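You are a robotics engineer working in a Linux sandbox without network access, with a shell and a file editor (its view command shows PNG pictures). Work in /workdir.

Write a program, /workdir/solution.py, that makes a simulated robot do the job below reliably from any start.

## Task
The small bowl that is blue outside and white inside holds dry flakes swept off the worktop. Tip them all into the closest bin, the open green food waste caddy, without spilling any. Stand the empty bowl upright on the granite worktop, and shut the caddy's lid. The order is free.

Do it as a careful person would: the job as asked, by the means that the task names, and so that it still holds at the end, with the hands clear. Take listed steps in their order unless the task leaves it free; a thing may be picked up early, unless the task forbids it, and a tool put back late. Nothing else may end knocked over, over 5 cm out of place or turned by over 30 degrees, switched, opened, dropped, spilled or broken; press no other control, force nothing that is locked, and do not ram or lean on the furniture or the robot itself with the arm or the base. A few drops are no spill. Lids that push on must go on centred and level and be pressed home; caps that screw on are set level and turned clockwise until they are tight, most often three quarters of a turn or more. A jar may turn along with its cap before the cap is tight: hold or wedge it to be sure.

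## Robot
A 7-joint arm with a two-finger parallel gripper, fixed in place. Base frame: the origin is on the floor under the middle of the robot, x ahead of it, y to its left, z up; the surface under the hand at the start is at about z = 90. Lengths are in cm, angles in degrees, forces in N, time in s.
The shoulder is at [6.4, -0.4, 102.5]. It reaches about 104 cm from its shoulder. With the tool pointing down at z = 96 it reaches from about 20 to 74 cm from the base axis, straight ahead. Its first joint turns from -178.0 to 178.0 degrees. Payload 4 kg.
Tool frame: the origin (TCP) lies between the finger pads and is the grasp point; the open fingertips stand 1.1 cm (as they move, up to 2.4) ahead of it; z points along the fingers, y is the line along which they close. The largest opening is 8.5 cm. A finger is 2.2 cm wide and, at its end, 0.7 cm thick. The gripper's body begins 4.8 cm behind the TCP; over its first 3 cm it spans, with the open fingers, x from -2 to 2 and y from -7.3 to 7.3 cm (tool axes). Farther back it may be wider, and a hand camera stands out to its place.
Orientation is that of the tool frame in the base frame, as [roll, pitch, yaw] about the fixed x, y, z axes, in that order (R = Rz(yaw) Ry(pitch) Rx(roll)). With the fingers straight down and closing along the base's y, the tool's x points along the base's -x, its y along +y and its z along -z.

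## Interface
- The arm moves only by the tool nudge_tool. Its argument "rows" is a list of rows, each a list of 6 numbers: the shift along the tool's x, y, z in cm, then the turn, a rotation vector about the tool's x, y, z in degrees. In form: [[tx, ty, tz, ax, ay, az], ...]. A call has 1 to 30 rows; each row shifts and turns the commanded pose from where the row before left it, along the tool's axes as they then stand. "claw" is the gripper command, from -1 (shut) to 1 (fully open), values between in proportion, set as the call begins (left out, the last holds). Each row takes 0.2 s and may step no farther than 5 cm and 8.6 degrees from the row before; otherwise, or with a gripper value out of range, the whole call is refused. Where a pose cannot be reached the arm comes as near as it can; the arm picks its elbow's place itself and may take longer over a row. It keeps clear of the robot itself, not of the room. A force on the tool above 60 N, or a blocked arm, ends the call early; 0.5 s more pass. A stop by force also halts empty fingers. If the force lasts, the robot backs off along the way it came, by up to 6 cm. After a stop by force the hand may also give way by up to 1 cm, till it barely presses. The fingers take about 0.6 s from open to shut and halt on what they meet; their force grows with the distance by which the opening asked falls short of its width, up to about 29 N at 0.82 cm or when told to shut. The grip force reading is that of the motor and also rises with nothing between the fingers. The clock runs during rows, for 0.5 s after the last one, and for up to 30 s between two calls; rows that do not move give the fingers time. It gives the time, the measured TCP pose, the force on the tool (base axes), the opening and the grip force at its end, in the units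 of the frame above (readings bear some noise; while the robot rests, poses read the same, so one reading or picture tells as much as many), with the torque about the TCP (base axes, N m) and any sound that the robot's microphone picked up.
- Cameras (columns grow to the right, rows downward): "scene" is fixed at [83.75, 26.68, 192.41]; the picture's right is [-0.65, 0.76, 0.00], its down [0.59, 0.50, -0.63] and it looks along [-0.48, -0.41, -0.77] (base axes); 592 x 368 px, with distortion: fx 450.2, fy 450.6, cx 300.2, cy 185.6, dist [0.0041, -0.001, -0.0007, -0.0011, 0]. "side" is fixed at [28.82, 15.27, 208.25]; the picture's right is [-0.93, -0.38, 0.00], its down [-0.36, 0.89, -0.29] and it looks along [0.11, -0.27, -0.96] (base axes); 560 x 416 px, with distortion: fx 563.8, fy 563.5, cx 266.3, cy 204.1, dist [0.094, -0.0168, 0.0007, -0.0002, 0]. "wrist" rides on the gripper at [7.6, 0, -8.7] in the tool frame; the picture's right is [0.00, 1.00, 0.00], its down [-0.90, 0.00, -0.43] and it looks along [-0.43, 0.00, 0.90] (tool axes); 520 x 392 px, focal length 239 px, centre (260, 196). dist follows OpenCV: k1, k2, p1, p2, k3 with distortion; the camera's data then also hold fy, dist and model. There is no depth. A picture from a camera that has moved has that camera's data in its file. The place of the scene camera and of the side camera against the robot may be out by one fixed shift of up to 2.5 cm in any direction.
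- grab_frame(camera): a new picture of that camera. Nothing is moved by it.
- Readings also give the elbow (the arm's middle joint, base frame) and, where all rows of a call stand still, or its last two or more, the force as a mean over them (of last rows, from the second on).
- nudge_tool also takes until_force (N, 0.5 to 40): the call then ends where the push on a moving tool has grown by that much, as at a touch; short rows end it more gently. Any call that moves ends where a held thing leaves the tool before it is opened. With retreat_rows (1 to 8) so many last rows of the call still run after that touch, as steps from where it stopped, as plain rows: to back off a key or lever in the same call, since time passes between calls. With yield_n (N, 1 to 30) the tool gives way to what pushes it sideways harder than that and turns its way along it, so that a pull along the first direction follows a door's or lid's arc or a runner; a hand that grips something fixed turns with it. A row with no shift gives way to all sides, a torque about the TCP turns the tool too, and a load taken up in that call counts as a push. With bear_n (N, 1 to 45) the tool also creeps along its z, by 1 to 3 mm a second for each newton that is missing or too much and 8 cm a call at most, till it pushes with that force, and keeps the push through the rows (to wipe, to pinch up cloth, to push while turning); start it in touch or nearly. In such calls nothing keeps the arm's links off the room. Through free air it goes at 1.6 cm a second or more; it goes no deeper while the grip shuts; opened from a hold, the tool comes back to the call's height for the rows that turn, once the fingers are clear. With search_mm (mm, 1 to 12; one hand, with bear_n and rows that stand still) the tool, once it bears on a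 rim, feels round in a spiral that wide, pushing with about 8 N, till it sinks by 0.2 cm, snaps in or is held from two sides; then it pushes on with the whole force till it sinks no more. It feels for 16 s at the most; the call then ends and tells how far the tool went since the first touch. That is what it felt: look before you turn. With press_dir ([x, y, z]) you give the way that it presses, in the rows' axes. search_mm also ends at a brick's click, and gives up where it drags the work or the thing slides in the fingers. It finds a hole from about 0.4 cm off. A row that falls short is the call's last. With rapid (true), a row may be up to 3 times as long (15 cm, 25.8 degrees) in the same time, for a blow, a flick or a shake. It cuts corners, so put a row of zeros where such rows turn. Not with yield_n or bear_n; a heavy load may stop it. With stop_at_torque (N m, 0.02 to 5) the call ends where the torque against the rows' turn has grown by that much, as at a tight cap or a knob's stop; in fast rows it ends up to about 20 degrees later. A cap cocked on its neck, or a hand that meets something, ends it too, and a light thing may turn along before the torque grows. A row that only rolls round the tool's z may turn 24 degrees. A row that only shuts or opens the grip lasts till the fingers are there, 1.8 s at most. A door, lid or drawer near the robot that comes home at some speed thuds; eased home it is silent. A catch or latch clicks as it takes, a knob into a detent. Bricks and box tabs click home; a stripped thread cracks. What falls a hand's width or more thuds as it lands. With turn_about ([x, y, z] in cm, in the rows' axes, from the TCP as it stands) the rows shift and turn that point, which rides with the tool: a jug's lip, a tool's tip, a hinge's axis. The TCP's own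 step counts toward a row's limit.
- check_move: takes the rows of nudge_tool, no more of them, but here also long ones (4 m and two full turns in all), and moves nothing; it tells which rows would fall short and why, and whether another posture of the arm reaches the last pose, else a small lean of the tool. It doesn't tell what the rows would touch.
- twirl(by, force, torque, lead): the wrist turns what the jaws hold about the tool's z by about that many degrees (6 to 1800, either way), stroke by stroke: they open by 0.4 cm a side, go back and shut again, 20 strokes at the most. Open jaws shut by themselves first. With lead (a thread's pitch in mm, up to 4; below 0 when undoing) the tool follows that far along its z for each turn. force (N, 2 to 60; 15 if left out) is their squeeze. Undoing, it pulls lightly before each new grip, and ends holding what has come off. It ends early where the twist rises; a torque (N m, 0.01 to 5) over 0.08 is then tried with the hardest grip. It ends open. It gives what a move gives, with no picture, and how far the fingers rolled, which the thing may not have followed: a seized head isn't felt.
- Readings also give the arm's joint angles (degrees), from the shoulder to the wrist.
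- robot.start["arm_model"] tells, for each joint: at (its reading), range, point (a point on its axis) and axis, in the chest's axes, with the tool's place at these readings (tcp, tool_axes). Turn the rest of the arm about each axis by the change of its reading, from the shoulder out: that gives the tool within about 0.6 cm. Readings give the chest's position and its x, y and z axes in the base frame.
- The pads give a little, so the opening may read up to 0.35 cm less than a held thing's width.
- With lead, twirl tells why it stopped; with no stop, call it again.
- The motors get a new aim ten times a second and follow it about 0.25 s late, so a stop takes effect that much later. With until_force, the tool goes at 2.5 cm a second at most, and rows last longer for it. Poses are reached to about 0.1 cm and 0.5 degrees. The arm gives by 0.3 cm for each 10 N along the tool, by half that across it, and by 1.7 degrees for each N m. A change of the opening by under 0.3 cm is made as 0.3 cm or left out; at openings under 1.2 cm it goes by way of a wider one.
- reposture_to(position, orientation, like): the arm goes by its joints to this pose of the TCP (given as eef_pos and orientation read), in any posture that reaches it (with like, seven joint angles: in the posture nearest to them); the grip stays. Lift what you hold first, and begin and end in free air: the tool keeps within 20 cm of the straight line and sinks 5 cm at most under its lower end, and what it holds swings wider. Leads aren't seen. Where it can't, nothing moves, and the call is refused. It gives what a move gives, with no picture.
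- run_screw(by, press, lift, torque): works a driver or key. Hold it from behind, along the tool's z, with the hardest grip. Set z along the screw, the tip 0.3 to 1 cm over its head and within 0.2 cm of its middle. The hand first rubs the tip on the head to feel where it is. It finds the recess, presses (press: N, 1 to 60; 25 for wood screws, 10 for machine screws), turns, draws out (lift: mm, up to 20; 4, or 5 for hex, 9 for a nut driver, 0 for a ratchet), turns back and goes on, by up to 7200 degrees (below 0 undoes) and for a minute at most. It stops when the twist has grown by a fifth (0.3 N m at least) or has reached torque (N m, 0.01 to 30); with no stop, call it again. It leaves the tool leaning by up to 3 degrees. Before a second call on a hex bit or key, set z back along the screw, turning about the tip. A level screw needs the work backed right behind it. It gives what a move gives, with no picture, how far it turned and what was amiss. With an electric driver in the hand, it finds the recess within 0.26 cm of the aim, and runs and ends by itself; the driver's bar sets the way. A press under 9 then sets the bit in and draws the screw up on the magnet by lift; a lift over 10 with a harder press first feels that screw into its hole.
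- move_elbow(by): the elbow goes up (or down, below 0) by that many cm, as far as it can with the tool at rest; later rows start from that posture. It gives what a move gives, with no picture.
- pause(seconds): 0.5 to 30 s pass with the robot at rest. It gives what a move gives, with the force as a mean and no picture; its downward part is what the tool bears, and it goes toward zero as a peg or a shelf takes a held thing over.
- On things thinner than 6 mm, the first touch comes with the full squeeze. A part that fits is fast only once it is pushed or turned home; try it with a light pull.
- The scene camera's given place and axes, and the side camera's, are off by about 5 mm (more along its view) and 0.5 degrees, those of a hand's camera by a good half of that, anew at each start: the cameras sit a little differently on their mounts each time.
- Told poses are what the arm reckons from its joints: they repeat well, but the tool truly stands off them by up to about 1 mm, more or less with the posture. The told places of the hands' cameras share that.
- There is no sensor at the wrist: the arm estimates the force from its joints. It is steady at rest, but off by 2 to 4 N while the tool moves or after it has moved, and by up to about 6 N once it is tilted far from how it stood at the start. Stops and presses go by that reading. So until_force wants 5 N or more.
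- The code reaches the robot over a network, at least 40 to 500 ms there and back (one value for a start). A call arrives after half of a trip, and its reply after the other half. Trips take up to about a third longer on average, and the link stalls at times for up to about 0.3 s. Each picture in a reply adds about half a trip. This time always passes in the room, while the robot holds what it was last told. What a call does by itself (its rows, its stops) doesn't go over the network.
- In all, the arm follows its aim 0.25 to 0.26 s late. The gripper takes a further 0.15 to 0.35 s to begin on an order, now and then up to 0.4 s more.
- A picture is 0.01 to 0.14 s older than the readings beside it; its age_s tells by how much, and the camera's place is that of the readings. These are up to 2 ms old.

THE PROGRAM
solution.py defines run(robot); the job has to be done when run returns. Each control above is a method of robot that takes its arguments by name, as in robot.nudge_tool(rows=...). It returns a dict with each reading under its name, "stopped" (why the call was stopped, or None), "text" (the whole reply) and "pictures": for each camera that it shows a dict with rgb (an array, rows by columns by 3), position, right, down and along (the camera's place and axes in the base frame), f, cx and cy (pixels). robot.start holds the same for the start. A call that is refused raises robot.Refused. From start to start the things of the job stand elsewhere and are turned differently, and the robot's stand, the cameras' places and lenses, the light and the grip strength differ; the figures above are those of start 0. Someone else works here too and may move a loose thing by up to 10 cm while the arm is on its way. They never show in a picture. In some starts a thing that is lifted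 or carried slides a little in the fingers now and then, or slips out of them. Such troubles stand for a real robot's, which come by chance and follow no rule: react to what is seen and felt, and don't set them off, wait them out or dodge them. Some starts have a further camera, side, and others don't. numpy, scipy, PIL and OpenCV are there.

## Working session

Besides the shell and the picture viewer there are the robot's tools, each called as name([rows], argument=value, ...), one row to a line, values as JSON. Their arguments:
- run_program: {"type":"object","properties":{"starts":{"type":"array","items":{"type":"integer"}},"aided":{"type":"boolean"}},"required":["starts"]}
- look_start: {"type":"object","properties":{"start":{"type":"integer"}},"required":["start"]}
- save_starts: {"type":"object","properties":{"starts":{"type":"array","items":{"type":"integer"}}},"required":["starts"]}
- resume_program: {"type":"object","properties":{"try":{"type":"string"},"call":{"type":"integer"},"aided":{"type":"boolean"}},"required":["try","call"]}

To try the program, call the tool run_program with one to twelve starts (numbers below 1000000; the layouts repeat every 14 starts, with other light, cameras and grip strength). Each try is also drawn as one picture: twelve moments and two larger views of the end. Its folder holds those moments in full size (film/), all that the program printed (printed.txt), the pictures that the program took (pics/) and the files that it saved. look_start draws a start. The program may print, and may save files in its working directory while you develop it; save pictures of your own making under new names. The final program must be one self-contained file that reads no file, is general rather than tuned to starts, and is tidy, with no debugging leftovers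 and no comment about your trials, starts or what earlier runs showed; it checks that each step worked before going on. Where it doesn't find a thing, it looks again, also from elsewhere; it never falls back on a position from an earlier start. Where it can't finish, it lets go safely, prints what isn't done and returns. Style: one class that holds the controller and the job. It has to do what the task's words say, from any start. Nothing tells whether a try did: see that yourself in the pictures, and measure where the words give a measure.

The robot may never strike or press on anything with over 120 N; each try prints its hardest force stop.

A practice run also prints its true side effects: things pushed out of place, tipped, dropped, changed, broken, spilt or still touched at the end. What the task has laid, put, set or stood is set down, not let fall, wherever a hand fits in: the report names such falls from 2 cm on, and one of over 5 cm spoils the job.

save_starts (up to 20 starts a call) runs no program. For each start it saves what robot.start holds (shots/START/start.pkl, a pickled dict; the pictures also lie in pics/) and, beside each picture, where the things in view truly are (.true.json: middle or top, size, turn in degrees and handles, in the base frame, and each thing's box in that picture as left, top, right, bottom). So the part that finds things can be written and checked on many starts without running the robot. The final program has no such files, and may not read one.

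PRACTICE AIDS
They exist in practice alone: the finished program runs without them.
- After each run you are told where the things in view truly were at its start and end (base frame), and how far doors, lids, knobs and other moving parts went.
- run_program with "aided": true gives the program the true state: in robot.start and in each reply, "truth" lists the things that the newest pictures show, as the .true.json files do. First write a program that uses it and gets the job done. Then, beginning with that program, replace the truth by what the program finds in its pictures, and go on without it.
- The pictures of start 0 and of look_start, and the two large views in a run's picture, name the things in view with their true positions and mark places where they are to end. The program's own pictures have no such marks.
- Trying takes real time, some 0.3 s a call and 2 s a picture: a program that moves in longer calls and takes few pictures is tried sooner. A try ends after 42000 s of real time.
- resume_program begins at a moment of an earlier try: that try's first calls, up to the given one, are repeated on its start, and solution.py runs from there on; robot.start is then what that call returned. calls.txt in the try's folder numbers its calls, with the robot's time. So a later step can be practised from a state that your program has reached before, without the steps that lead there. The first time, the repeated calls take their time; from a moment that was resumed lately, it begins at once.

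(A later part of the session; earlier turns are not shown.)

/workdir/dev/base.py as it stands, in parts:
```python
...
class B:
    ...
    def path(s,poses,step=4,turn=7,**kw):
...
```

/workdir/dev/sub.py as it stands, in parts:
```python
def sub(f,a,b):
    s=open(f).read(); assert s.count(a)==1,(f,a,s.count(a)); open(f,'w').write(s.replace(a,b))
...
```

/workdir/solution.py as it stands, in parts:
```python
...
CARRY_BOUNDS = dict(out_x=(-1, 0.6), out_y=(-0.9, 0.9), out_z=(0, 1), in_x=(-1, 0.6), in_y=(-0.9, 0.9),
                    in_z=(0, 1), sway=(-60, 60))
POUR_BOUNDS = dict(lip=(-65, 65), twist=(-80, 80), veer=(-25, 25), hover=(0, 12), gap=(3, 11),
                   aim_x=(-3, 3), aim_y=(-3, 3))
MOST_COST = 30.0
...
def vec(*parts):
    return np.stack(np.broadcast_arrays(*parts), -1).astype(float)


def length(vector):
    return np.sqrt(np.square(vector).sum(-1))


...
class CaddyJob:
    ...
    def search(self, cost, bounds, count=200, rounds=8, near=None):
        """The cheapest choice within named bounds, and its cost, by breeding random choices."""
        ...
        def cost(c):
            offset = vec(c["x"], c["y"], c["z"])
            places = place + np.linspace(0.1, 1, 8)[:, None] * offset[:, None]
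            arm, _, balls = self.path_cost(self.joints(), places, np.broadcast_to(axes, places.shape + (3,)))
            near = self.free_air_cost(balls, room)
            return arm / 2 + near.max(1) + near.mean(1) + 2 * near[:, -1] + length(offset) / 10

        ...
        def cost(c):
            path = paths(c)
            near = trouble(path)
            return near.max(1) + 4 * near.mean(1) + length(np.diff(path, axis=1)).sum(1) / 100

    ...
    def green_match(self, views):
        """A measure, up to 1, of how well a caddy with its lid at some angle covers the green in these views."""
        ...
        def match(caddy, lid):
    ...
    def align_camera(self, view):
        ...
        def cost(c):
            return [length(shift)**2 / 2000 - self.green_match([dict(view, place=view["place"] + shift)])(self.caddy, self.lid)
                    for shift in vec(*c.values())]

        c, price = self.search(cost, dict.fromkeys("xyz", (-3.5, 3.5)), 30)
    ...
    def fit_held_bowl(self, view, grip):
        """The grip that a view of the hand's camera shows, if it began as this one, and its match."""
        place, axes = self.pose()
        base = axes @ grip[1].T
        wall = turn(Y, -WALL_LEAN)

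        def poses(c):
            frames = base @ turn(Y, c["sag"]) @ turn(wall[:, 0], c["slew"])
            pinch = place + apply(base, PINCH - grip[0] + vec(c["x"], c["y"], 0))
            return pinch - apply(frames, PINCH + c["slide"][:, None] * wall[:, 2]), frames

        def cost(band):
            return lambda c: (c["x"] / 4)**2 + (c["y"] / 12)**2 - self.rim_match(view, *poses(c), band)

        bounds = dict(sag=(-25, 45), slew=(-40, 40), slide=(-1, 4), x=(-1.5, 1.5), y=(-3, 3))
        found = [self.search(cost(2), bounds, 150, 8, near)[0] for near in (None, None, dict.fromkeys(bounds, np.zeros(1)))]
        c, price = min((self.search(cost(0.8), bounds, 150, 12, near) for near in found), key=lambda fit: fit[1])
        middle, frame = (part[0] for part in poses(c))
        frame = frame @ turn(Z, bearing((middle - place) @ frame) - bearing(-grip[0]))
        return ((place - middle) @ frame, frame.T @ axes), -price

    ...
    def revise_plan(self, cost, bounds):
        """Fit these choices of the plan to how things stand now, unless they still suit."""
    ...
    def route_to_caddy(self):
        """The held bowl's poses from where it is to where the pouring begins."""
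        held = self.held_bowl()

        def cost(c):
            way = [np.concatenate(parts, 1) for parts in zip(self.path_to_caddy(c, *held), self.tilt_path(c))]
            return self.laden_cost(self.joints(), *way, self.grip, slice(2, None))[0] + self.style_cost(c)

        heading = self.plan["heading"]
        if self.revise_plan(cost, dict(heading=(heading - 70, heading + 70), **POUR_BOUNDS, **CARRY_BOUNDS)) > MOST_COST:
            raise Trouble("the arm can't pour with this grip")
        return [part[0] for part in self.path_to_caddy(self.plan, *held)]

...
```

```bash
cd /workdir && sed -n 760,1080p solution.py
```

```text
        def stance(c):
            axes = turn(Z, c["toward"]) @ turn(Y, 180 - c["lean"]) @ turn(Z, c["roll"]) @ turn(Y, 7)
            eye = middle - c["distance"][:, None] * apply(axes @ turn(Y, -7), Z)
            return self.posture(eye - axes @ lens, axes, c["swivel"])

        def cost(c):
            joints = stance(c)
            tcp, axes, _, _ = self.forward(joints)
            seen = ((points - tcp[:, None]) @ axes - lens) @ optics.T
            across, down = np.moveaxis(seen[..., :2] / np.maximum(seen[..., 2:], 5), -1, 0)
            inside = np.minimum(1.0 - np.abs(across), 0.42 - np.abs(down + 0.32)).min(1)
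            balls = self.body(joints)
            return (100 * short_of(inside, 0) + 2 * self.free_air_cost(balls, 9)
                    + self.strain(joints, balls) + self.travel_cost(joints)
                    + c["distance"] / 30 + ((c["lean"] - 35) / 20)**2)

        bounds = dict(toward=(-120, 120), lean=(15, 60), roll=(-200, 200), distance=(30, 70), swivel=(-40, 40))
        return stance(self.search(cost, bounds, 300)[0])[0]


    # ---- Finding the things and keeping track of them ----

    def face(self, points):
        """Take the empty hand to where its camera sees these points."""
        for _ in range(3):
            self.back_off()
            if self.travel(self.plan_view(points)):
                return

    def sweep(self):
        """Views of the worktop: first from here, then from one stance after another."""
        yield self.look()
        for y in (-40, -5, 30):
            self.face(ring(20, 0, 8) + [62, y, WORKTOP])
            yield self.look()

    def find_caddy(self):
        for views in self.sweep():
            self.caddy, score = self.spot_caddy(views)
            self.lid = LID_OPEN
            if score < 0.5:
                continue
            self.face(np.concatenate(self.caddy_solids(self.caddy, LID_OPEN))[::3])
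            caddy, score = self.fit_caddy(self.green_match(self.look("wrist")), LID_OPEN, self.caddy, 14, 40)
            if score > 0.7:
                self.caddy, self.lid = caddy, LID_OPEN
                for name in self.camera_shifts.keys() - {"wrist"}:
                    self.align_camera(*self.look(name))
                self.caddy, _ = self.fit_caddy(self.green_match(self.look()), LID_OPEN, caddy, 4, 12)
                return
        raise Trouble("no open green caddy is to be seen")

    def find_bowl(self):
        for views in self.sweep():
            score, place = max((found for view in views for found in self.spot_bowls(view)), key=lambda found: found[0])
            if score > 0.85:
                self.bowl = place
                return
        raise Trouble("the bowl isn't to be seen upright on the worktop")

    def watch_caddy(self):
        """Check where the caddy stands and whether its lid is up. Tells whether either has changed."""
        known, flipped = (self.caddy, self.lid), (self.caddy, LID_OPEN + LID_DOWN - self.lid)
        rivals = [flipped] + [(self.caddy + step, self.lid) for step in (*ring(3, 0, 6), 20 * Z, -20 * Z)]
        match = self.green_match(self.look("wrist", "scene"))
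        if match(*known) > max(match(*rival) for rival in rivals):
            return False
        match = self.green_match(self.look())
        ranking = [(match(*known) + DOUBT, known), (match(*flipped), flipped)]
        for lid in (LID_OPEN, LID_DOWN):
            caddy, _ = self.fit_caddy(match, lid, self.caddy, 16, 50)
            caddy, score = self.fit_caddy(match, lid, caddy, 5, 15)
            if score > 0.7 and length((caddy - self.caddy) / [1, 1, 5]) > 1:
                ranking.append((score - DOUBT * (lid != self.lid), (caddy, lid)))
        best = max(ranking, key=lambda entry: entry[0])[1]
        self.caddy, self.lid = best
        return best is not known

    def watch_standing_bowl(self):
        """Check the bowl's place from the hand. Tells how far off it was, which is endless if it isn't seen."""
        place, match = self.fit_bowl(*self.look("wrist"), self.bowl, 13)
        if match < 0.45:
            return np.inf
        off, self.bowl = length(place - self.bowl), place
        return off

    def watch_held_bowl(self):
        """Check how the bowl sits in the fingers. Tells whether it has slid."""
        if self.reading["opening"] < 0.1:
            self.grip = None
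            raise Trouble("the bowl slipped out of the fingers")
        grip, match = self.fit_held_bowl(*self.look("wrist"), self.first_grip)
        old, new = ((self.bowl_shell() - place) @ axes for place, axes in (self.grip, grip))
        slid = match > 0.35 and length(new - old).mean() > 1.1
        if slid:
            self.grip = grip
        return slid

    def flakes_left(self):
        """Make sure that the bowl stands upright on the worktop. Tells whether there are flakes in it."""
        if self.watch_standing_bowl() > 5:
            self.back_off()
            self.find_bowl()
            self.face(self.bowl + self.bowl_shell())
            if self.watch_standing_bowl() > 13:
                raise Trouble("the bowl isn't to be seen upright on the worktop")
        self.to_do.discard(STAND)
        return self.flake_area(*self.look("wrist"), self.bowl) > FLAKE_AREA

    # ---- The bowl ----

    def reach_over_bowl(self):
        """Plan the bowl's way and take the hand to its beginning."""
        for _ in range(4):
            self.back_off()
            self.plan, price = self.plan_job()
            if price > MOST_COST:
                raise Trouble("the arm has no safe way to pour")
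            self.set_opening(RIM_OPENING)
            if self.watch_caddy() or not self.travel(self.fetch(self.plan)[1][0]):
                continue
            off = self.watch_standing_bowl()
            if off < 3:
                return
            if off > 13:
                self.find_bowl()
        raise Trouble("the hand didn't get over the bowl")

    def pick_bowl(self):
        """Come down astride the rim along the bowl's wall, and pinch the wall."""
        grip = self.rim_grip(self.plan["side"][0], self.plan["slant"][0])
        middles, frames = (part[0] for part in self.lift_path(self.plan))
        places, axes = self.tool_path(middles, frames, grip)
        near = places[0] + 6 * frames[0] @ UP_THE_WALL
        if not self.move([places[2], near], axes[:2], 0.7) or self.watch_caddy() or self.watch_standing_bowl() > 1.2:
            self.move(places[-1], axes[-1], 0.7)
            raise Trouble("things aren't where they were seen")
        astride = self.move(places[0] + self.bowl - middles[0], axes[0], 0.4) and self.watch_standing_bowl() < 1.4
        if astride:
            self.set_opening(0)
        if not astride or not 0.6 < self.reading["opening"] < 2:
            self.leave_bowl(frames[0])
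            raise Trouble("the fingers missed the bowl's wall")
        self.grip = self.first_grip = grip
        self.bowl = vec(*self.held_bowl()[0][:2], self.bowl[2])
        self.to_do.add(STAND)
        self.lead(*(part[0, 1:] for part in self.lift_path(self.plan)), 0.6)
        self.watch_held_bowl()
        self.watch_caddy()

    def lead(self, middles, frames, pace):
        """Take the held bowl through these poses. Tells whether it got to the last one."""
        return self.move(*self.tool_path(middles, frames, self.grip), pace)

    def carry(self, route):
        """Take the held bowl along a route, which is revised whenever something has shifted."""
        for _ in range(6):
            middles, frames = route()
            distance = length(np.diff(middles[:, None] + self.bowl_shell() @ inverse(frames), axis=0)).mean(1).sum()
            if distance < 4:
                return
            for leg in np.array_split(np.arange(len(middles)), 1 + distance // 35):
                arrived = self.lead(middles[leg], frames[leg], 0.9)
                if self.watch_held_bowl() | self.watch_caddy() or not arrived:
                    break
            else:
                return
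        raise Trouble("the bowl's way is blocked")

    def pour(self, fussy):
        """Tip the bowl over the caddy till it is seen to be empty. If fussy, give up a grip that has slid far."""
        def route():
            swing = np.degrees(Rotation.from_matrix(self.grip[1] @ self.first_grip[1].T).magnitude())
            if fussy and (swing > 20 or self.reading["opening"] < 0.6):
                raise Trouble("the bowl slid in the fingers")
            return self.route_to_caddy()

        for effort in range(3):
            self.carry(route)
            if self.lid == LID_DOWN:
                raise Trouble("the caddy's lid is down")
            self.tip(effort)
            self.watch_held_bowl()
            if self.flake_area(*self.look("wrist"), *self.held_bowl()) < FLAKE_AREA:
                self.to_do.discard(TIP)
                return
        raise Trouble("flakes are left in the bowl")

    def tip(self, effort):
        """Tilt the bowl, shake the last flakes off its lip and level it again."""
        for extra in range(8 * effort, -1, -4):
            path = self.tilt_path(self.plan, np.append(TILTS[:-1], POUR_TILT + extra))
            if self.laden_cost(self.joints(), *path, self.grip)[0] < MOST_COST / 2:
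                break
        middles, frames = (part[0] for part in path)
        going = self.lead(middles[:5], frames[:5], 0.9)
        if self.watch_held_bowl():
            going &= self.laden_cost(self.joints(), middles[None, 4:], frames[None, 4:], self.grip)[0][0] < MOST_COST
        if going and self.lead(middles[4:], frames[4:], 0.6):
            jerk = np.append((1.2 + effort) * self.grip[1][2], np.zeros(3))
            self.nudge([-jerk, jerk] * 2)
        reached = np.abs(lean(frames[..., 2]) - lean(self.held_bowl()[1][:, 2])).argmin()
        self.lead(middles[reached::-1], frames[reached::-1], 1.1)

    def put_back(self):
        """Stand the bowl where it stood: lower it till the worktop bears it, then let go."""
        if self.foot_height() > LIFT / 2:
            self.carry(self.route_back)
        middles, frames = self.lift_path(self.plan)
        self.lead(middles[:, :2].mean(1), frames[:, 0], 0.7)
        for _ in range(3):
            self.shift(-(max(self.foot_height(), 0) + 1.2) * Z, 0.07, until_force=5)
            self.watch_held_bowl()
            if self.foot_height() < 0.8:
                break
        if self.foot_height() > 2:
            raise Trouble("the bowl doesn't come down to the worktop")
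        middle, frame = self.held_bowl()
        self.bowl, self.grip = vec(*middle[:2], self.bowl[2]), None
        self.leave_bowl(frame)

    def foot_height(self):
        middle, frame = self.held_bowl()
        return middle[2] + (self.bowl_shell() @ frame[2]).min() - WORKTOP

    def leave_bowl(self, frame):
        self.set_opening(RIM_OPENING)
        place, axes = self.pose()
        rise = vec(self.plan["lift_x"][0], self.plan["lift_y"][0], LIFT)
        self.move([place + 5 * frame @ UP_THE_WALL, place + rise], [axes, axes], 0.6)

    def empty_bowl(self):
        self.find_bowl()
        for attempt in range(6):
            try:
                self.reach_over_bowl()
                self.pick_bowl()
                self.pour(fussy=attempt < 2)
                self.put_back()
            except Trouble as trouble:
                print(f"Setback: {trouble}.")
                if self.grip is not None:
                    self.put_back()
            if not self.flakes_left():
                return
            self.to_do.add(TIP)
        raise Trouble("the bowl couldn't be emptied")

    # ---- The lid ----

    def reach_lid(self, **stroke):
        """Take the shut fingers to the beginning of a stroke on the lid. Gives the stroke's poses."""
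        self.back_off()
        posture, places, axes = self.plan_lid_stroke(**stroke)
        if not self.travel(posture):
            raise Trouble("the hand had to stop on its way to the lid")
        return places, axes

    def push_lid_over(self):
        """Push the lid from behind till it is well past upright and sinks by itself."""
        stroke = self.reach_lid(angles=np.linspace(LID_OPEN + 16, 62, 8), along=(12, 17.5), across=10, most_lean=85)
        if self.move(*stroke, 0.3):
            self.lid = LID_DOWN
        self.watch_caddy()
        if self.lid == LID_OPEN:
            raise Trouble("the lid is still up")

    def press_lid_home(self):
        """Press on the lid a little harder each time, till its catch clicks."""
        places, axes = self.reach_lid(angles=np.linspace(22, 0, 3), along=(14, 15), across=4, most_lean=40)
        idle = self.reading["ft_force"][2]
        for height in np.arange(1.2, -3, -0.3):
            self.move(places[-1] + height * Z, axes[-1], 0.25)
            if self.clicked or self.reading["stopped"] or self.reading["ft_force"][2] - idle > MOST_PRESS:
                break
        self.move(places[0], axes[0], 0.5)
        self.back_off(room=12)
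        self.watch_caddy()
        if self.lid == LID_OPEN or not self.clicked:
            raise Trouble("the lid's catch didn't take")

    def shut_lid(self):
        self.set_opening(0)
        self.clicked = False
        for _ in range(5):
            try:
                self.watch_caddy()
                if self.lid == LID_OPEN:
                    self.push_lid_over()
                self.press_lid_home()
                self.to_do.discard(SHUT)
                return
            except Trouble as trouble:
                print(f"Setback: {trouble}.")
        raise Trouble("the lid couldn't be shut")

    # ---- The whole job ----

    def let_go(self):
        """Set down what is held and take the hand clear."""
        try:
            if self.grip is not None:
                self.put_back()
            self.back_off(room=12)
        except (Trouble, self.robot.Refused) as trouble:
            print(f"The hand stays where it is: {trouble}.")

    def run(self):
        try:
            self.find_caddy()
            self.empty_bowl()
            self.shut_lid()
        except (Trouble, self.robot.Refused) as trouble:
            print(f"Giving up: {trouble}.")
            self.let_go()
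        print("Not done: " + "; ".join(sorted(self.to_do)) + "." if self.to_do else "The job is done.")


def run(robot):
    CaddyJob(robot).run()
```

```bash
cd /workdir && awk 'length>120{print FILENAME": "FNR": "length}' src/*.py; python - <<'E'
import ast,re
s=open('solution.py').read()
t=ast.parse(s)
names=[]
for n in t.body:
    if isinstance(n,ast.Assign):
        for x in ast.walk(n.targets[0]):
            if isinstance(x,ast.Name): names.append(x.id)
    elif isinstance(n,ast.FunctionDef): names.append(n.name)
    elif isinstance(n,ast.ClassDef):
        names+= [m.name for m in n.body if isinstance(m,ast.FunctionDef)]
for n in names:
    c=len(re.findall(r'\b'+n+r'\b',s))
    if c<2: print('unused',n)
for f in ast.walk(t):
    if isinstance(f,ast.FunctionDef):
        st={x.id for x in ast.walk(f) if isinstance(x,ast.Name) and isinstance(x.ctx,ast.Store)}|{a.arg for a in f.args.args}
        ld={x.id for x in ast.walk(f) if isinstance(x,ast.Name) and isinstance(x.ctx,ast.Load)}
        u=st-ld-{'_','self'}
        if u: print(f.name,u)
E
for f in src/*.py; do echo $f; head -3 $f | cat -A | cut -c1-60; tail -2 $f | cat -A | cut -c1-60; done; cat dev/build.sh; cat dev/sub.py
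```

```text
src/c_see.py: 101: 127
src/c_see.py: 133: 124
src/d_plan.py: 150: 121
unused __init__
src/a_head.py
"""Tip the bowl's flakes into the caddy, stand the bowl on t
$
The bowl and the caddy are found by laying their outlines ov
$
$
src/b_arm.py
class CaddyJob:$
    """The arm's controller, its eyes and the job."""$
$
        return length((joints - self.joints()) * [1, 1, 1, 1
$
src/c_see.py
$
    # ---- Seeing ----$
$
            found.append((match * (1 + signs / 2), place))$
        return found$
src/d_plan.py
$
    # ---- Planning the bowl's way ----$
$
        return stance(self.search(cost, bounds, 300)[0])[0]$
$
src/e_job.py
$
    # ---- Finding the things and keeping track of them ----
$
def run(robot):$
    CaddyJob(robot).run()$
#!/bin/sh
cd /workdir
if [ "$1" = trace ]; then cat src/*.py dev/spy.py dev/trace.py > solution.py; else cat src/*.py > solution.py; fi
python3 -c "exec(open('solution.py').read())"
def sub(f,a,b):
    s=open(f).read(); assert s.count(a)==1,(f,a,s.count(a)); open(f,'w').write(s.replace(a,b))
A,B,C,D,E=['/workdir/src/'+x for x in('a_head.py','b_arm.py','c_see.py','d_plan.py','e_job.py')]
```

```bash
cd /workdir && python - <<'E'
import sys; sys.path.insert(0,'dev')
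from sub import *
sub(C,'''            return [length(shift)**2 / 2000 - self.green_match([dict(view, place=view["place"] + shift)])(self.caddy, self.lid)
                    for shift in vec(*c.values())]
''','''            shifts = vec(*c.values())
            matches = [self.green_match([dict(view, place=view["place"] + shift)]) for shift in shifts]
            return length(shifts)**2 / 2000 - [match(self.caddy, self.lid) for match in matches]
''')
sub(C,'''        found = [self.search(cost(2), bounds, 150, 8, near)[0] for near in (None, None, dict.fromkeys(bounds, np.zeros(1)))]
''','''        unmoved = dict.fromkeys(bounds, np.zeros(1))
        found = [self.search(cost(2), bounds, 150, 8, near)[0] for near in (None, None, unmoved)]
''')
sub(D,'''        if self.revise_plan(cost, dict(heading=(heading - 70, heading + 70), **POUR_BOUNDS, **CARRY_BOUNDS)) > MOST_COST:
''','''        bounds = dict(heading=(heading - 70, heading + 70), **POUR_BOUNDS, **CARRY_BOUNDS)
        if self.revise_plan(cost, bounds) > MOST_COST:
''')
for f in (B,D):
    s=open(f).read().rstrip('\n')+'\n'; open(f,'w').write(s)
E
dev/build.sh; awk 'length>120' solution.py; grep -n -B3 '# ----' solution.py | grep -c '^[0-9]*-$'; wc solution.py
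```

```text
11
 1080  6333 54583 solution.py
```

run_program(starts=[300,301,302,303,304,305,306,307,308,309,310,311])

```text
start 300: the program ran to its end; ended at 130 s after 98 calls; force stops 0; side effects: none; picture: runs/027_start300/film.png
truly, at the start (base frame, cm): cereal bowl middle [70.7, -50.5, 93.4], turned 158.0 degrees; food waste caddy middle [56.8, 10.6, 99.4], turned -156.0 degrees; island worktop top [102.0, 23.0, 90.0], turned -90.0 degrees; food waste caddy lid middle [62.1, -1.3, 117.9], turned to 108.0 degrees (shut 0.0, open 108.0); food waste caddy handle middle [60.6, 2.0, 105.3], turned to -94.0 degrees (shut -94.0, open 94.0)
truly, at the end (base frame, cm): cereal bowl middle [70.0, -50.3, 93.4], turned 159.0 degrees; food waste caddy middle [56.8, 10.6, 99.4], turned -156.0 degrees; island worktop top [102.0, 23.0, 90.0], turned -90.0 degrees; food waste caddy lid middle [56.8, 10.7, 109.5], turned to -0.0 degrees (shut 0.0, open 108.0); food waste caddy handle middle [60.6, 2.0, 105.3], turned to -94.0 degrees (shut -94.0, open 94.0)
truly, parts that move: food waste caddy lid turns from 0 (shut) to 108 (open) degrees: 108 at the start, -0 to 108 on the way, -0 at the end; food waste caddy handle turns from -94 (shut) to 94 (open) degrees: -94 at the start, -94 to -94 on the way, -94 at the end; dial turns from 0 (shut) to 355 (open) degrees: 0 at the start, 0 to 0 on the way, 0 at the end; top island storage unit drawer slides from 0 (shut) to 475 (open) mm: 0 at the start, 0 to 0 on the way, 0 at the end; kitchen scale tare button slides from 0 (shut) to 2 (open) mm: -0 at the start, -0 to -0 on the way, -0 at the end; second island storage unit drawer slides from 0 (shut) to 475 (open) mm: 0 at the start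, 0 to 0 on the way, 0 at the end
The job is done.

start 301: the program ran to its end; ended at 110 s after 85 calls; force stops 0; side effects: none; picture: runs/027_start301/film.png
truly, at the start (base frame, cm): cereal bowl middle [64.4, -39.0, 93.4], turned 4.0 degrees; food waste caddy middle [65.0, -10.1, 99.4], turned 3.0 degrees; food waste caddy lid middle [64.2, 2.9, 117.9], turned to 108.0 degrees (shut 0.0, open 108.0); food waste caddy handle middle [64.5, -0.8, 105.3], turned to -94.0 degrees (shut -94.0, open 94.0); tall glass middle [85.4, -29.0, 97.5], turned -90.0 degrees; tall glass middle [77.4, -40.0, 97.5], turned -90.0 degrees
truly, at the end (base frame, cm): cereal bowl middle [63.7, -39.3, 93.4], turned 3.0 degrees; food waste caddy middle [65.0, -10.1, 99.4], turned 3.0 degrees; food waste caddy lid middle [65.0, -10.2, 109.5], turned to -0.0 degrees (shut 0.0, open 108.0); food waste caddy handle middle [64.5, -0.8, 105.3], turned to -94.0 degrees (shut -94.0, open 94.0)
truly, parts that move: food waste caddy lid turns from 0 (shut) to 108 (open) degrees: 108 at the start, -0 to 108 on the way, -0 at the end; food waste caddy handle turns from -94 (shut) to 94 (open) degrees: -94 at the start, -94 to -94 on the way, -94 at the end; dial turns from 0 (shut) to 355 (open) degrees: 0 at the start, 0 to 0 on the way, 0 at the end; top island storage unit drawer slides from 0 (shut) to 475 (open) mm: 0 at the start, 0 to 0 on the way, 0 at the end; kitchen scale tare button slides from 0 (shut) to 2 (open) mm: -0 at the start, -0 to -0 on the way, -0 at the end; second island storage unit drawer slides from 0 (shut) to 475 (open) mm: 0 at the start, 0 to 0 on the way, 0 at the end
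The job is done.

start 302: the program ran to its end; ended at 105 s after 80 calls; force stops 0; side effects: none; picture: runs/027_start302/film.png
truly, at the start (base frame, cm): cereal bowl middle [66.5, -49.9, 93.4], turned -107.0 degrees; food waste caddy middle [63.7, -16.2, 99.4], turned 78.0 degrees; island worktop top [102.0, 23.0, 90.0], turned -90.0 degrees; food waste caddy lid middle [51.0, -13.5, 117.9], turned to 108.0 degrees (shut 0.0, open 108.0); food waste caddy handle middle [54.6, -14.2, 105.3], turned to -94.0 degrees (shut -94.0, open 94.0)
truly, at the end (base frame, cm): cereal bowl middle [66.7, -49.7, 93.4], turned -106.0 degrees; food waste caddy middle [63.7, -16.2, 99.4], turned 78.0 degrees; island worktop top [102.0, 23.0, 90.0], turned -90.0 degrees; food waste caddy lid middle [63.8, -16.2, 109.5], turned to -0.0 degrees (shut 0.0, open 108.0); food waste caddy handle middle [54.5, -14.2, 105.3], turned to -94.0 degrees (shut -94.0, open 94.0)
truly, parts that move: food waste caddy lid turns from 0 (shut) to 108 (open) degrees: 108 at the start, -0 to 108 on the way, -0 at the end; food waste caddy handle turns from -94 (shut) to 94 (open) degrees: -94 at the start, -94 to -94 on the way, -94 at the end; dial turns from 0 (shut) to 355 (open) degrees: 0 at the start, 0 to 0 on the way, 0 at the end; kitchen scale tare button slides from 0 (shut) to 2 (open) mm: -0 at the start, -0 to -0 on the way, -0 at the end
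The job is done.

start 303: the program ran to its end; ended at 116 s after 85 calls; force stops 0; side effects: none; picture: runs/027_start303/film.png
truly, at the start (base frame, cm): cereal bowl middle [63.5, -49.9, 93.4], turned 61.0 degrees; food waste caddy middle [56.5, -22.6, 99.4], turned -21.0 degrees; island worktop top [102.0, 18.0, 90.0], turned -90.0 degrees; food waste caddy lid middle [61.3, -10.5, 117.9], turned to 108.0 degrees (shut 0.0, open 108.0); food waste caddy handle middle [59.9, -13.9, 105.3], turned to -94.0 degrees (shut -94.0, open 94.0)
truly, at the end (base frame, cm): cereal bowl middle [63.2, -50.2, 93.4], turned 62.0 degrees; food waste caddy middle [56.5, -22.6, 99.4], turned -21.0 degrees; island worktop top [102.0, 18.0, 90.0], turned -90.0 degrees; food waste caddy lid middle [56.5, -22.7, 109.5], turned to -0.0 degrees (shut 0.0, open 108.0); food waste caddy handle middle [59.9, -13.9, 105.3], turned to -94.0 degrees (shut -94.0, open 94.0)
truly, parts that move: food waste caddy lid turns from 0 (shut) to 108 (open) degrees: 108 at the start, -0 to 108 on the way, -0 at the end; food waste caddy handle turns from -94 (shut) to 94 (open) degrees: -94 at the start, -94 to -94 on the way, -94 at the end; dial turns from 0 (shut) to 355 (open) degrees: 0 at the start, 0 to 0 on the way, 0 at the end; top island storage unit drawer slides from 0 (shut) to 475 (open) mm: 0 at the start, 0 to 0 on the way, 0 at the end; kitchen scale tare button slides from 0 (shut) to 2 (open) mm: -0 at the start, -0 to -0 on the way, -0 at the end; second island storage unit drawer slides from 0 (shut) to 475 (open) mm: 0 at the start, 0 to 0 on the way, 0 at the end
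The job is done.

start 304: the program ran to its end; ended at 115 s after 79 calls; force stops 0; side effects: none; picture: runs/027_start304/film.png
truly, at the start (base frame, cm): cereal bowl middle [63.4, -22.1, 93.4], turned -86.0 degrees; food waste caddy middle [56.5, 5.4, 99.4], turned 17.0 degrees; island worktop top [102.0, 23.0, 90.0], turned -90.0 degrees; food waste caddy lid middle [52.8, 17.9, 117.9], turned to 108.0 degrees (shut 0.0, open 108.0); food waste caddy handle middle [53.8, 14.4, 105.3], turned to -94.0 degrees (shut -94.0, open 94.0)
truly, at the end (base frame, cm): cereal bowl middle [64.2, -22.2, 93.4], turned -84.0 degrees; food waste caddy middle [56.5, 5.4, 99.4], turned 17.0 degrees; island worktop top [102.0, 23.0, 90.0], turned -90.0 degrees; food waste caddy lid middle [56.5, 5.3, 109.5], turned to -0.0 degrees (shut 0.0, open 108.0); food waste caddy handle middle [53.8, 14.4, 105.3], turned to -94.0 degrees (shut -94.0, open 94.0)
truly, parts that move: food waste caddy lid turns from 0 (shut) to 108 (open) degrees: 108 at the start, -0 to 108 on the way, -0 at the end; food waste caddy handle turns from -94 (shut) to 94 (open) degrees: -94 at the start, -94 to -94 on the way, -94 at the end; top island storage unit drawer slides from 0 (shut) to 475 (open) mm: 0 at the start, 0 to 0 on the way, 0 at the end
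The job is done.

start 305: the program ran to its end; ended at 100 s after 80 calls; force stops 0; side effects: none; picture: runs/027_start305/film.png
truly, at the start (base frame, cm): cereal bowl middle [54.6, -46.0, 93.4], turned 0.0 degrees; food waste caddy middle [63.8, -7.8, 99.4], turned 101.0 degrees; island worktop top [97.0, 23.0, 90.0], turned -90.0 degrees; food waste caddy lid middle [51.0, -10.4, 117.9], turned to 108.0 degrees (shut 0.0, open 108.0); food waste caddy handle middle [54.6, -9.6, 105.3], turned to -94.0 degrees (shut -94.0, open 94.0); banana peel middle [83.2, 28.4, 93.6], turned -90.0 degrees; foot end of the peeled banana middle [83.8, 24.2, 94.2], turned 104.0 degrees
truly, at the end (base frame, cm): cereal bowl middle [54.7, -47.2, 93.4], turned -4.0 degrees; food waste caddy middle [63.8, -7.8, 99.4], turned 101.0 degrees; food waste caddy lid middle [63.9, -7.8, 109.5], turned to -0.0 degrees (shut 0.0, open 108.0); food waste caddy handle middle [54.6, -9.6, 105.3], turned to -94.0 degrees (shut -94.0, open 94.0)
truly, parts that move: food waste caddy lid turns from 0 (shut) to 108 (open) degrees: 108 at the start, -0 to 108 on the way, -0 at the end; food waste caddy handle turns from -94 (shut) to 94 (open) degrees: -94 at the start, -94 to -94 on the way, -94 at the end; dial turns from 0 (shut) to 355 (open) degrees: 0 at the start, 0 to 0 on the way, 0 at the end
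The job is done.

start 306: the program ran to its end; ended at 120 s after 79 calls; force stops 0; side effects: none; picture: runs/027_start306/film.png
truly, at the start (base frame, cm): cereal bowl middle [54.9, -27.8, 93.4], turned 90.0 degrees; food waste caddy middle [52.4, 8.8, 99.4], turned 106.0 degrees; island worktop top [97.0, 28.0, 90.0], turned -90.0 degrees; food waste caddy lid middle [39.9, 5.2, 117.9], turned to 108.0 degrees (shut 0.0, open 108.0); food waste caddy handle middle [43.4, 6.2, 105.3], turned to -94.0 degrees (shut -94.0, open 94.0); tall glass middle [79.0, -26.8, 97.5], turned -90.0 degrees; top island storage unit drawer middle [65.2, -27.0, 78.0], slid to 0.0 (shut 0.0, open 47.5); dial middle [76.0, -44.8, 94.8], turned to 0.0 degrees (shut 0.0, open 355.0); kitchen timer middle [76.0, -44.8, 91.7], turned -80.0 degrees
truly, at the end (base frame, cm): cereal bowl middle [55.4, -27.2, 93.4], turned 91.0 degrees; food waste caddy middle [52.4, 8.8, 99.4], turned 106.0 degrees; island worktop top [97.0, 28.0, 90.0], turned -90.0 degrees; food waste caddy lid middle [52.5, 8.8, 109.5], turned to -0.0 degrees (shut 0.0, open 108.0); food waste caddy handle middle [43.4, 6.2, 105.3], turned to -94.0 degrees (shut -94.0, open 94.0)
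truly, parts that move: food waste caddy lid turns from 0 (shut) to 108 (open) degrees: 108 at the start, -0 to 108 on the way, -0 at the end; food waste caddy handle turns from -94 (shut) to 94 (open) degrees: -94 at the start, -94 to -94 on the way, -94 at the end; top island storage unit drawer slides from 0 (shut) to 475 (open) mm: 0 at the start, 0 to 0 on the way, 0 at the end; dial turns from 0 (shut) to 355 (open) degrees: 0 at the start, 0 to 0 on the way, 0 at the end; kitchen scale tare button slides from 0 (shut) to 2 (open) mm: -0 at the start, -0 to -0 on the way, -0 at the end
The job is done.

start 307: the program ran to its end; ended at 115 s after 93 calls; force stops 0; side effects: none; picture: runs/027_start307/film.png
truly, at the start (base frame, cm): cereal bowl middle [58.8, -49.2, 93.4], turned 39.0 degrees; food waste caddy middle [57.0, -12.6, 99.4], turned -154.0 degrees; island worktop top [102.0, 18.0, 90.0], turned -90.0 degrees; food waste caddy lid middle [62.8, -24.3, 117.9], turned to 108.0 degrees (shut 0.0, open 108.0); food waste caddy handle middle [61.1, -21.0, 105.3], turned to -94.0 degrees (shut -94.0, open 94.0); banana peel middle [88.2, 23.4, 93.6], turned -90.0 degrees
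truly, at the end (base frame, cm): cereal bowl middle [57.9, -49.5, 93.4], turned 42.0 degrees; food waste caddy middle [57.0, -12.6, 99.4], turned -154.0 degrees; island worktop top [102.0, 18.0, 90.0], turned -90.0 degrees; food waste caddy lid middle [57.0, -12.5, 109.5], turned to -0.0 degrees (shut 0.0, open 108.0); food waste caddy handle middle [61.1, -21.0, 105.3], turned to -94.0 degrees (shut -94.0, open 94.0)
truly, parts that move: food waste caddy lid turns from 0 (shut) to 108 (open) degrees: 108 at the start, -0 to 108 on the way, -0 at the end; food waste caddy handle turns from -94 (shut) to 94 (open) degrees: -94 at the start, -94 to -94 on the way, -94 at the end; dial turns from 0 (shut) to 355 (open) degrees: 0 at the start, 0 to 0 on the way, 0 at the end; top island storage unit drawer slides from 0 (shut) to 475 (open) mm: 0 at the start, 0 to 0 on the way, 0 at the end; kitchen scale tare button slides from 0 (shut) to 2 (open) mm: -0 at the start, -0 to -0 on the way, -0 at the end
The job is done.

start 308: the program ran to its end; ended at 116 s after 80 calls; force stops 0; side effects: none; picture: runs/027_start308/film.png
truly, at the start (base frame, cm): cereal bowl middle [60.4, -28.8, 93.4], turned -7.0 degrees; food waste caddy middle [50.2, 4.3, 99.4], turned 103.0 degrees; food waste caddy lid middle [37.5, 1.3, 117.9], turned to 108.0 degrees (shut 0.0, open 108.0); food waste caddy handle middle [41.1, 2.1, 105.3], turned to -94.0 degrees (shut -94.0, open 94.0); vegetable peeler middle [90.7, -4.0, 94.3], turned -150.0 degrees; tall glass middle [79.0, -30.7, 97.5], turned -90.0 degrees; tall glass middle [87.0, -19.7, 97.5], turned -90.0 degrees
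truly, at the end (base frame, cm): cereal bowl middle [61.0, -28.3, 93.4], turned -7.0 degrees; food waste caddy middle [50.2, 4.3, 99.4], turned 103.0 degrees; island worktop top [97.0, 23.0, 90.0], turned -90.0 degrees; food waste caddy lid middle [50.3, 4.3, 109.5], turned to -0.0 degrees (shut 0.0, open 108.0); food waste caddy handle middle [41.1, 2.1, 105.3], turned to -94.0 degrees (shut -94.0, open 94.0)
truly, parts that move: food waste caddy lid turns from 0 (shut) to 108 (open) degrees: 108 at the start, -0 to 108 on the way, -0 at the end; food waste caddy handle turns from -94 (shut) to 94 (open) degrees: -94 at the start, -94 to -94 on the way, -94 at the end; dial turns from 0 (shut) to 355 (open) degrees: 0 at the start, 0 to 0 on the way, 0 at the end; top island storage unit drawer slides from 0 (shut) to 475 (open) mm: 0 at the start, 0 to 0 on the way, 0 at the end; kitchen scale tare button slides from 0 (shut) to 2 (open) mm: -0 at the start, -0 to -0 on the way, -0 at the end; second island storage unit drawer slides from 0 (shut) to 475 (open) mm: 0 at the start, 0 to 0 on the way, 0 at the end
The job is done.

start 309: the program ran to its end; ended at 122 s after 79 calls; force stops 0; side effects: none; picture: runs/027_start309/film.png
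truly, at the start (base frame, cm): cereal bowl middle [67.0, -45.4, 93.4], turned 37.0 degrees; food waste caddy middle [70.2, -18.2, 99.4], turned 110.0 degrees; island worktop top [107.0, 23.0, 90.0], turned -90.0 degrees; food waste caddy lid middle [57.9, -22.6, 117.9], turned to 108.0 degrees (shut 0.0, open 108.0); food waste caddy handle middle [61.4, -21.3, 105.3], turned to -94.0 degrees (shut -94.0, open 94.0)
truly, at the end (base frame, cm): cereal bowl middle [64.8, -45.3, 93.4], turned 36.0 degrees; food waste caddy middle [70.2, -18.2, 99.4], turned 110.0 degrees; island worktop top [107.0, 23.0, 90.0], turned -90.0 degrees; food waste caddy lid middle [70.3, -18.2, 109.5], turned to -0.0 degrees (shut 0.0, open 108.0); food waste caddy handle middle [61.4, -21.3, 105.3], turned to -94.0 degrees (shut -94.0, open 94.0)
truly, parts that move: food waste caddy lid turns from 0 (shut) to 108 (open) degrees: 108 at the start, -0 to 108 on the way, -0 at the end; food waste caddy handle turns from -94 (shut) to 94 (open) degrees: -94 at the start, -94 to -94 on the way, -94 at the end; dial turns from 0 (shut) to 355 (open) degrees: 0 at the start, 0 to 0 on the way, 0 at the end; top island storage unit drawer slides from 0 (shut) to 475 (open) mm: 0 at the start, 0 to 0 on the way, 0 at the end; kitchen scale tare button slides from 0 (shut) to 2 (open) mm: -0 at the start, -0 to -0 on the way, -0 at the end
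The job is done.

start 310: the program ran to its end; ended at 132 s after 84 calls; force stops 0; side effects: none; picture: runs/027_start310/film.png
truly, at the start (base frame, cm): cereal bowl middle [61.6, -40.3, 93.4], turned 110.0 degrees; food waste caddy middle [59.5, -9.2, 99.4], turned 81.0 degrees; island worktop top [107.0, 23.0, 90.0], turned -90.0 degrees; food waste caddy lid middle [46.6, -7.2, 117.9], turned to 108.0 degrees (shut 0.0, open 108.0); food waste caddy handle middle [50.3, -7.7, 105.3], turned to -94.0 degrees (shut -94.0, open 94.0)
truly, at the end (base frame, cm): cereal bowl middle [61.8, -40.1, 93.4], turned 105.0 degrees; food waste caddy middle [59.5, -9.2, 99.4], turned 81.0 degrees; island worktop top [107.0, 23.0, 90.0], turned -90.0 degrees; food waste caddy lid middle [59.6, -9.2, 109.5], turned to -0.0 degrees (shut 0.0, open 108.0); food waste caddy handle middle [50.3, -7.7, 105.3], turned to -94.0 degrees (shut -94.0, open 94.0)
truly, parts that move: food waste caddy lid turns from 0 (shut) to 108 (open) degrees: 108 at the start, -0 to 108 on the way, -0 at the end; food waste caddy handle turns from -94 (shut) to 94 (open) degrees: -94 at the start, -94 to -94 on the way, -94 at the end; dial turns from 0 (shut) to 355 (open) degrees: 0 at the start, 0 to 0 on the way, 0 at the end; top island storage unit drawer slides from 0 (shut) to 475 (open) mm: 0 at the start, 0 to 0 on the way, 0 at the end; kitchen scale tare button slides from 0 (shut) to 2 (open) mm: -0 at the start, -0 to -0 on the way, -0 at the end; second island storage unit drawer slides from 0 (shut) to 475 (open) mm: 0 at the start, 0 to 0 on the way, 0 at the end
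The job is done.

start 311: the program ran to its end; ended at 134 s after 80 calls; force stops 0; side effects: none; picture: runs/027_start311/film.png
truly, at the start (base frame, cm): cereal bowl middle [53.9, -48.4, 93.4], turned -102.0 degrees; food waste caddy middle [62.6, -5.7, 99.4], turned -166.0 degrees; food waste caddy lid middle [65.8, -18.3, 117.9], turned to 108.0 degrees (shut 0.0, open 108.0); food waste caddy handle middle [64.9, -14.8, 105.3], turned to -94.0 degrees (shut -94.0, open 94.0); tall glass middle [72.5, -30.0, 97.5], turned -90.0 degrees; tall glass middle [80.5, -19.0, 97.5], turned -90.0 degrees; top island storage unit drawer middle [65.2, -27.0, 78.0], slid to 0.0 (shut 0.0, open 47.5)
truly, at the end (base frame, cm): cereal bowl middle [53.2, -48.8, 93.4], turned -98.0 degrees; food waste caddy middle [62.6, -5.7, 99.4], turned -166.0 degrees; island worktop top [97.0, 28.0, 90.0], turned -90.0 degrees; food waste caddy lid middle [62.6, -5.6, 109.5], turned to -0.0 degrees (shut 0.0, open 108.0); food waste caddy handle middle [64.9, -14.8, 105.3], turned to -94.0 degrees (shut -94.0, open 94.0)
truly, parts that move: food waste caddy lid turns from 0 (shut) to 108 (open) degrees: 108 at the start, 0 to 108 on the way, -0 at the end; food waste caddy handle turns from -94 (shut) to 94 (open) degrees: -94 at the start, -94 to -94 on the way, -94 at the end; top island storage unit drawer slides from 0 (shut) to 475 (open) mm: 0 at the start, 0 to 0 on the way, 0 at the end; dial turns from 0 (shut) to 355 (open) degrees: 0 at the start, 0 to 0 on the way, 0 at the end; kitchen scale tare button slides from 0 (shut) to 2 (open) mm: -0 at the start, -0 to -0 on the way, -0 at the end
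The job is done.
```

```bash
cd /workdir && cat src/*.py | cmp - solution.py && echo same; ls runs/027_start300 runs/027_start300/film; ls runs/027_start300/pics | grep png | tr '\n' ' '; echo; cat runs/027_start300/calls.txt | cut -c1-110 | head -110
```

```text
same
runs/027_start300:
calls.txt
film
film.png
pics
printed.txt
solution.py

runs/027_start300/film:
00_0s.png
01_6s.png
02_31s.png
03_38s.png
04_51s.png
05_59s.png
06_80s.png
07_93s.png
08_103s.png
09_111s.png
10_119s.png
11_130s.png
000_scene.png 000_side.png 000_wrist.png 001_scene.png 002_wrist.png 003_side.png 007_wrist.png 008_scene.png 010_wrist.png 011_scene.png 013_wrist.png 014_scene.png 015_side.png 018_wrist.png 019_scene.png 021_wrist.png 022_scene.png 024_wrist.png 025_scene.png 027_wrist.png 028_scene.png 030_wrist.png 031_scene.png 033_wrist.png 037_wrist.png 038_scene.png 040_wrist.png 041_scene.png 043_wrist.png 044_scene.png 046_wrist.png 047_scene.png 049_wrist.png 055_wrist.png 057_wrist.png 058_scene.png 060_wrist.png 061_scene.png 063_wrist.png 064_scene.png 068_wrist.png 072_wrist.png 074_wrist.png 075_scene.png 077_wrist.png 078_scene.png 080_wrist.png 081_scene.png 083_wrist.png 084_scene.png 086_wrist.png 087_scene.png 089_wrist.png 090_scene.png 092_wrist.png 093_scene.png 095_wrist.png 096_scene.png 105_wrist.png 106_scene.png 
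1 0.1 s grab_frame
2 0.3 s grab_frame
3 0.6 s grab_frame
4 2.8 s nudge_tool
5 5.2 s reposture_to
6 5.5 s grab_frame
7 5.7 s grab_frame
8 8.1 s reposture_to
9 8.2 s grab_frame
10 8.5 s grab_frame
11 9.8 s reposture_to
12 9.9 s grab_frame
13 10.1 s grab_frame
14 10.4 s grab_frame
15 31.0 s nudge_tool
16 31.1 s grab_frame
17 31.3 s grab_frame
18 34.1 s reposture_to
19 34.2 s grab_frame
20 34.5 s grab_frame
21 37.5 s reposture_to
22 37.7 s grab_frame
23 37.9 s grab_frame
24 40.8 s reposture_to
25 40.9 s grab_frame
26 41.2 s grab_frame
27 43.3 s nudge_tool
28 43.5 s grab_frame
29 43.7 s grab_frame
30 45.7 s nudge_tool
31 45.8 s grab_frame
32 47.2 s nudge_tool
33 50.6 s nudge_tool
34 50.7 s grab_frame
35 51.1 s grab_frame
36 54.5 s nudge_tool
37 54.6 s grab_frame
38 55.0 s grab_frame
39 58.1 s nudge_tool
40 58.2 s grab_frame
41 58.6 s grab_frame
42 61.4 s nudge_tool
43 61.5 s grab_frame
44 61.9 s grab_frame
45 65.2 s nudge_tool
46 65.4 s grab_frame
47 70.5 s nudge_tool
48 72.0 s nudge_tool
49 77.0 s nudge_tool
50 77.1 s grab_frame
51 79.9 s nudge_tool
52 80.0 s grab_frame
53 80.4 s grab_frame
54 83.5 s nudge_tool
55 83.6 s grab_frame
56 84.0 s grab_frame
57 86.8 s nudge_tool
58 86.9 s grab_frame
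59 87.3 s grab_frame
60 89.8 s nudge_tool
61 92.8 s nudge_tool
62 93.0 s grab_frame
63 95.4 s nudge_tool
64 98.2 s nudge_tool
65 98.3 s grab_frame
66 99.7 s nudge_tool
67 99.8 s grab_frame
68 100.1 s grab_frame
69 102.5 s reposture_to
70 102.7 s grab_frame
71 102.9 s grab_frame
72 104.7 s reposture_to
73 104.8 s grab_frame
74 105.0 s grab_frame
75 106.8 s reposture_to
76 107.0 s grab_frame
77 107.2 s grab_frame
78 110.9 s nudge_tool
79 111.0 s grab_frame
80 111.2 s grab_frame
81 113.7 s reposture_to
82 113.8 s grab_frame
83 114.0 s grab_frame
84 115.7 s reposture_to
85 115.8 s grab_frame
86 116.1 s grab_frame
87 118.2 s reposture_to
88 118.4 s grab_frame
89 118.6 s grab_frame
90 120.7 s nudge_tool
91 122.0 s nudge_tool
92 123.2 s nudge_tool
93 124.6 s nudge_tool
94 125.9 s nudge_tool
95 127.5 s nudge_tool
96 129.7 s nudge_tool
97 129.8 s grab_frame
98 130.0 s grab_frame
```

View /workdir/runs/027_start300/film.png

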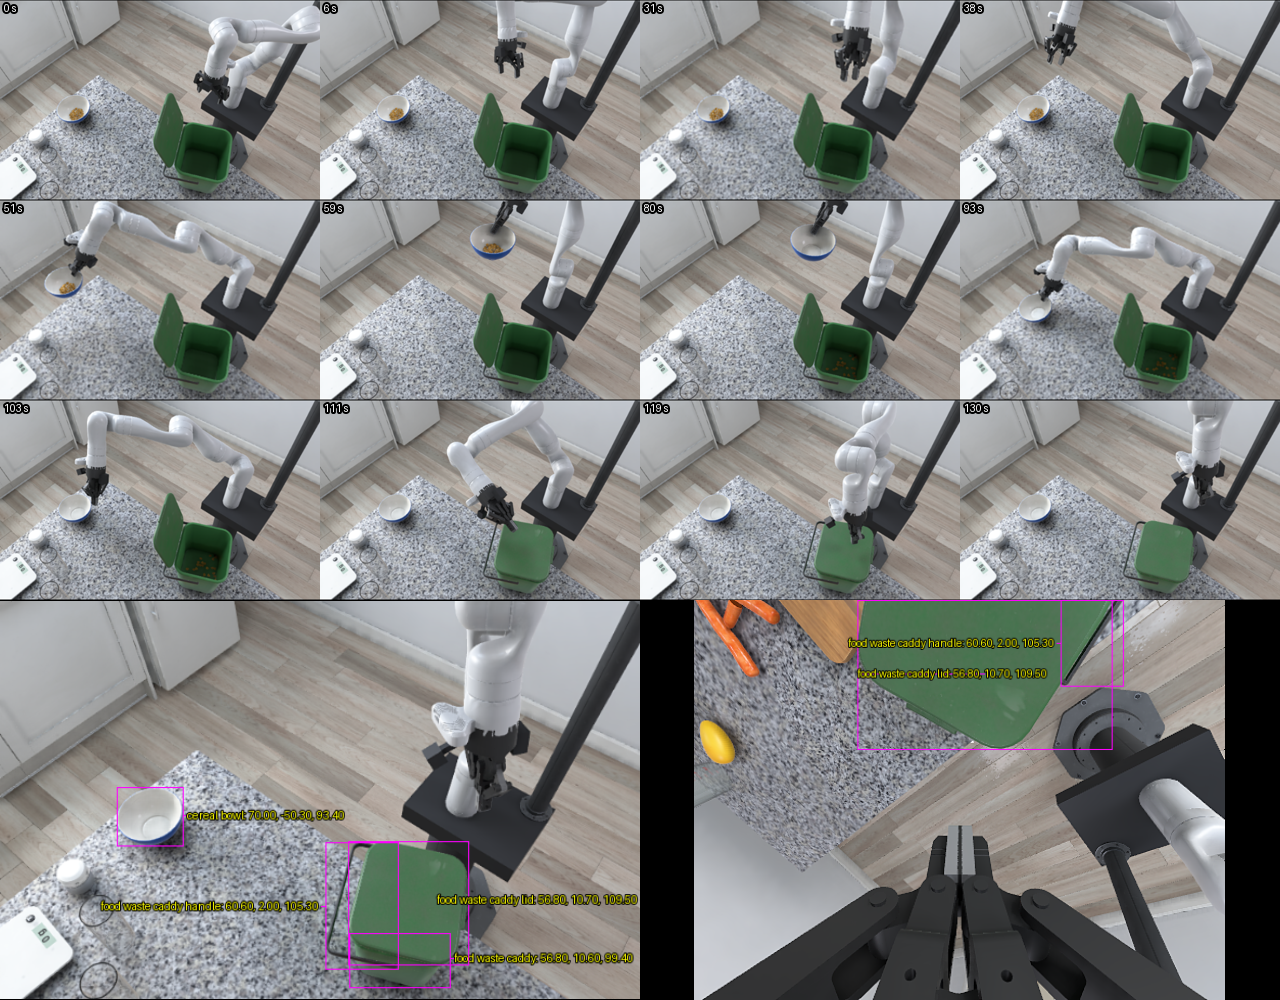

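```bash
cd /workdir && cat > dev/ends.py <<'E'
import sys,glob,cv2,numpy as np
ims=[]
for d in sorted(glob.glob(sys.argv[1])):
    im=cv2.imread(sorted(glob.glob(d+'/film/*.png'))[-1]); im=cv2.resize(im,(600,375),interpolation=cv2.INTER_AREA)
    cv2.putText(im,d.split('start')[-1],(5,25),0,0.8,(0,0,255),2); ims.append(im)
while len(ims)%3: ims.append(ims[0]*0)
cv2.imwrite('dev/m.png',np.vstack([np.hstack(ims[i:i+3]) for i in range(0,len(ims),3)]))
E
python dev/ends.py 'runs/027*'; cat runs/027*/printed.txt | sort | uniq -c
```

```text
     12 The job is done.
```

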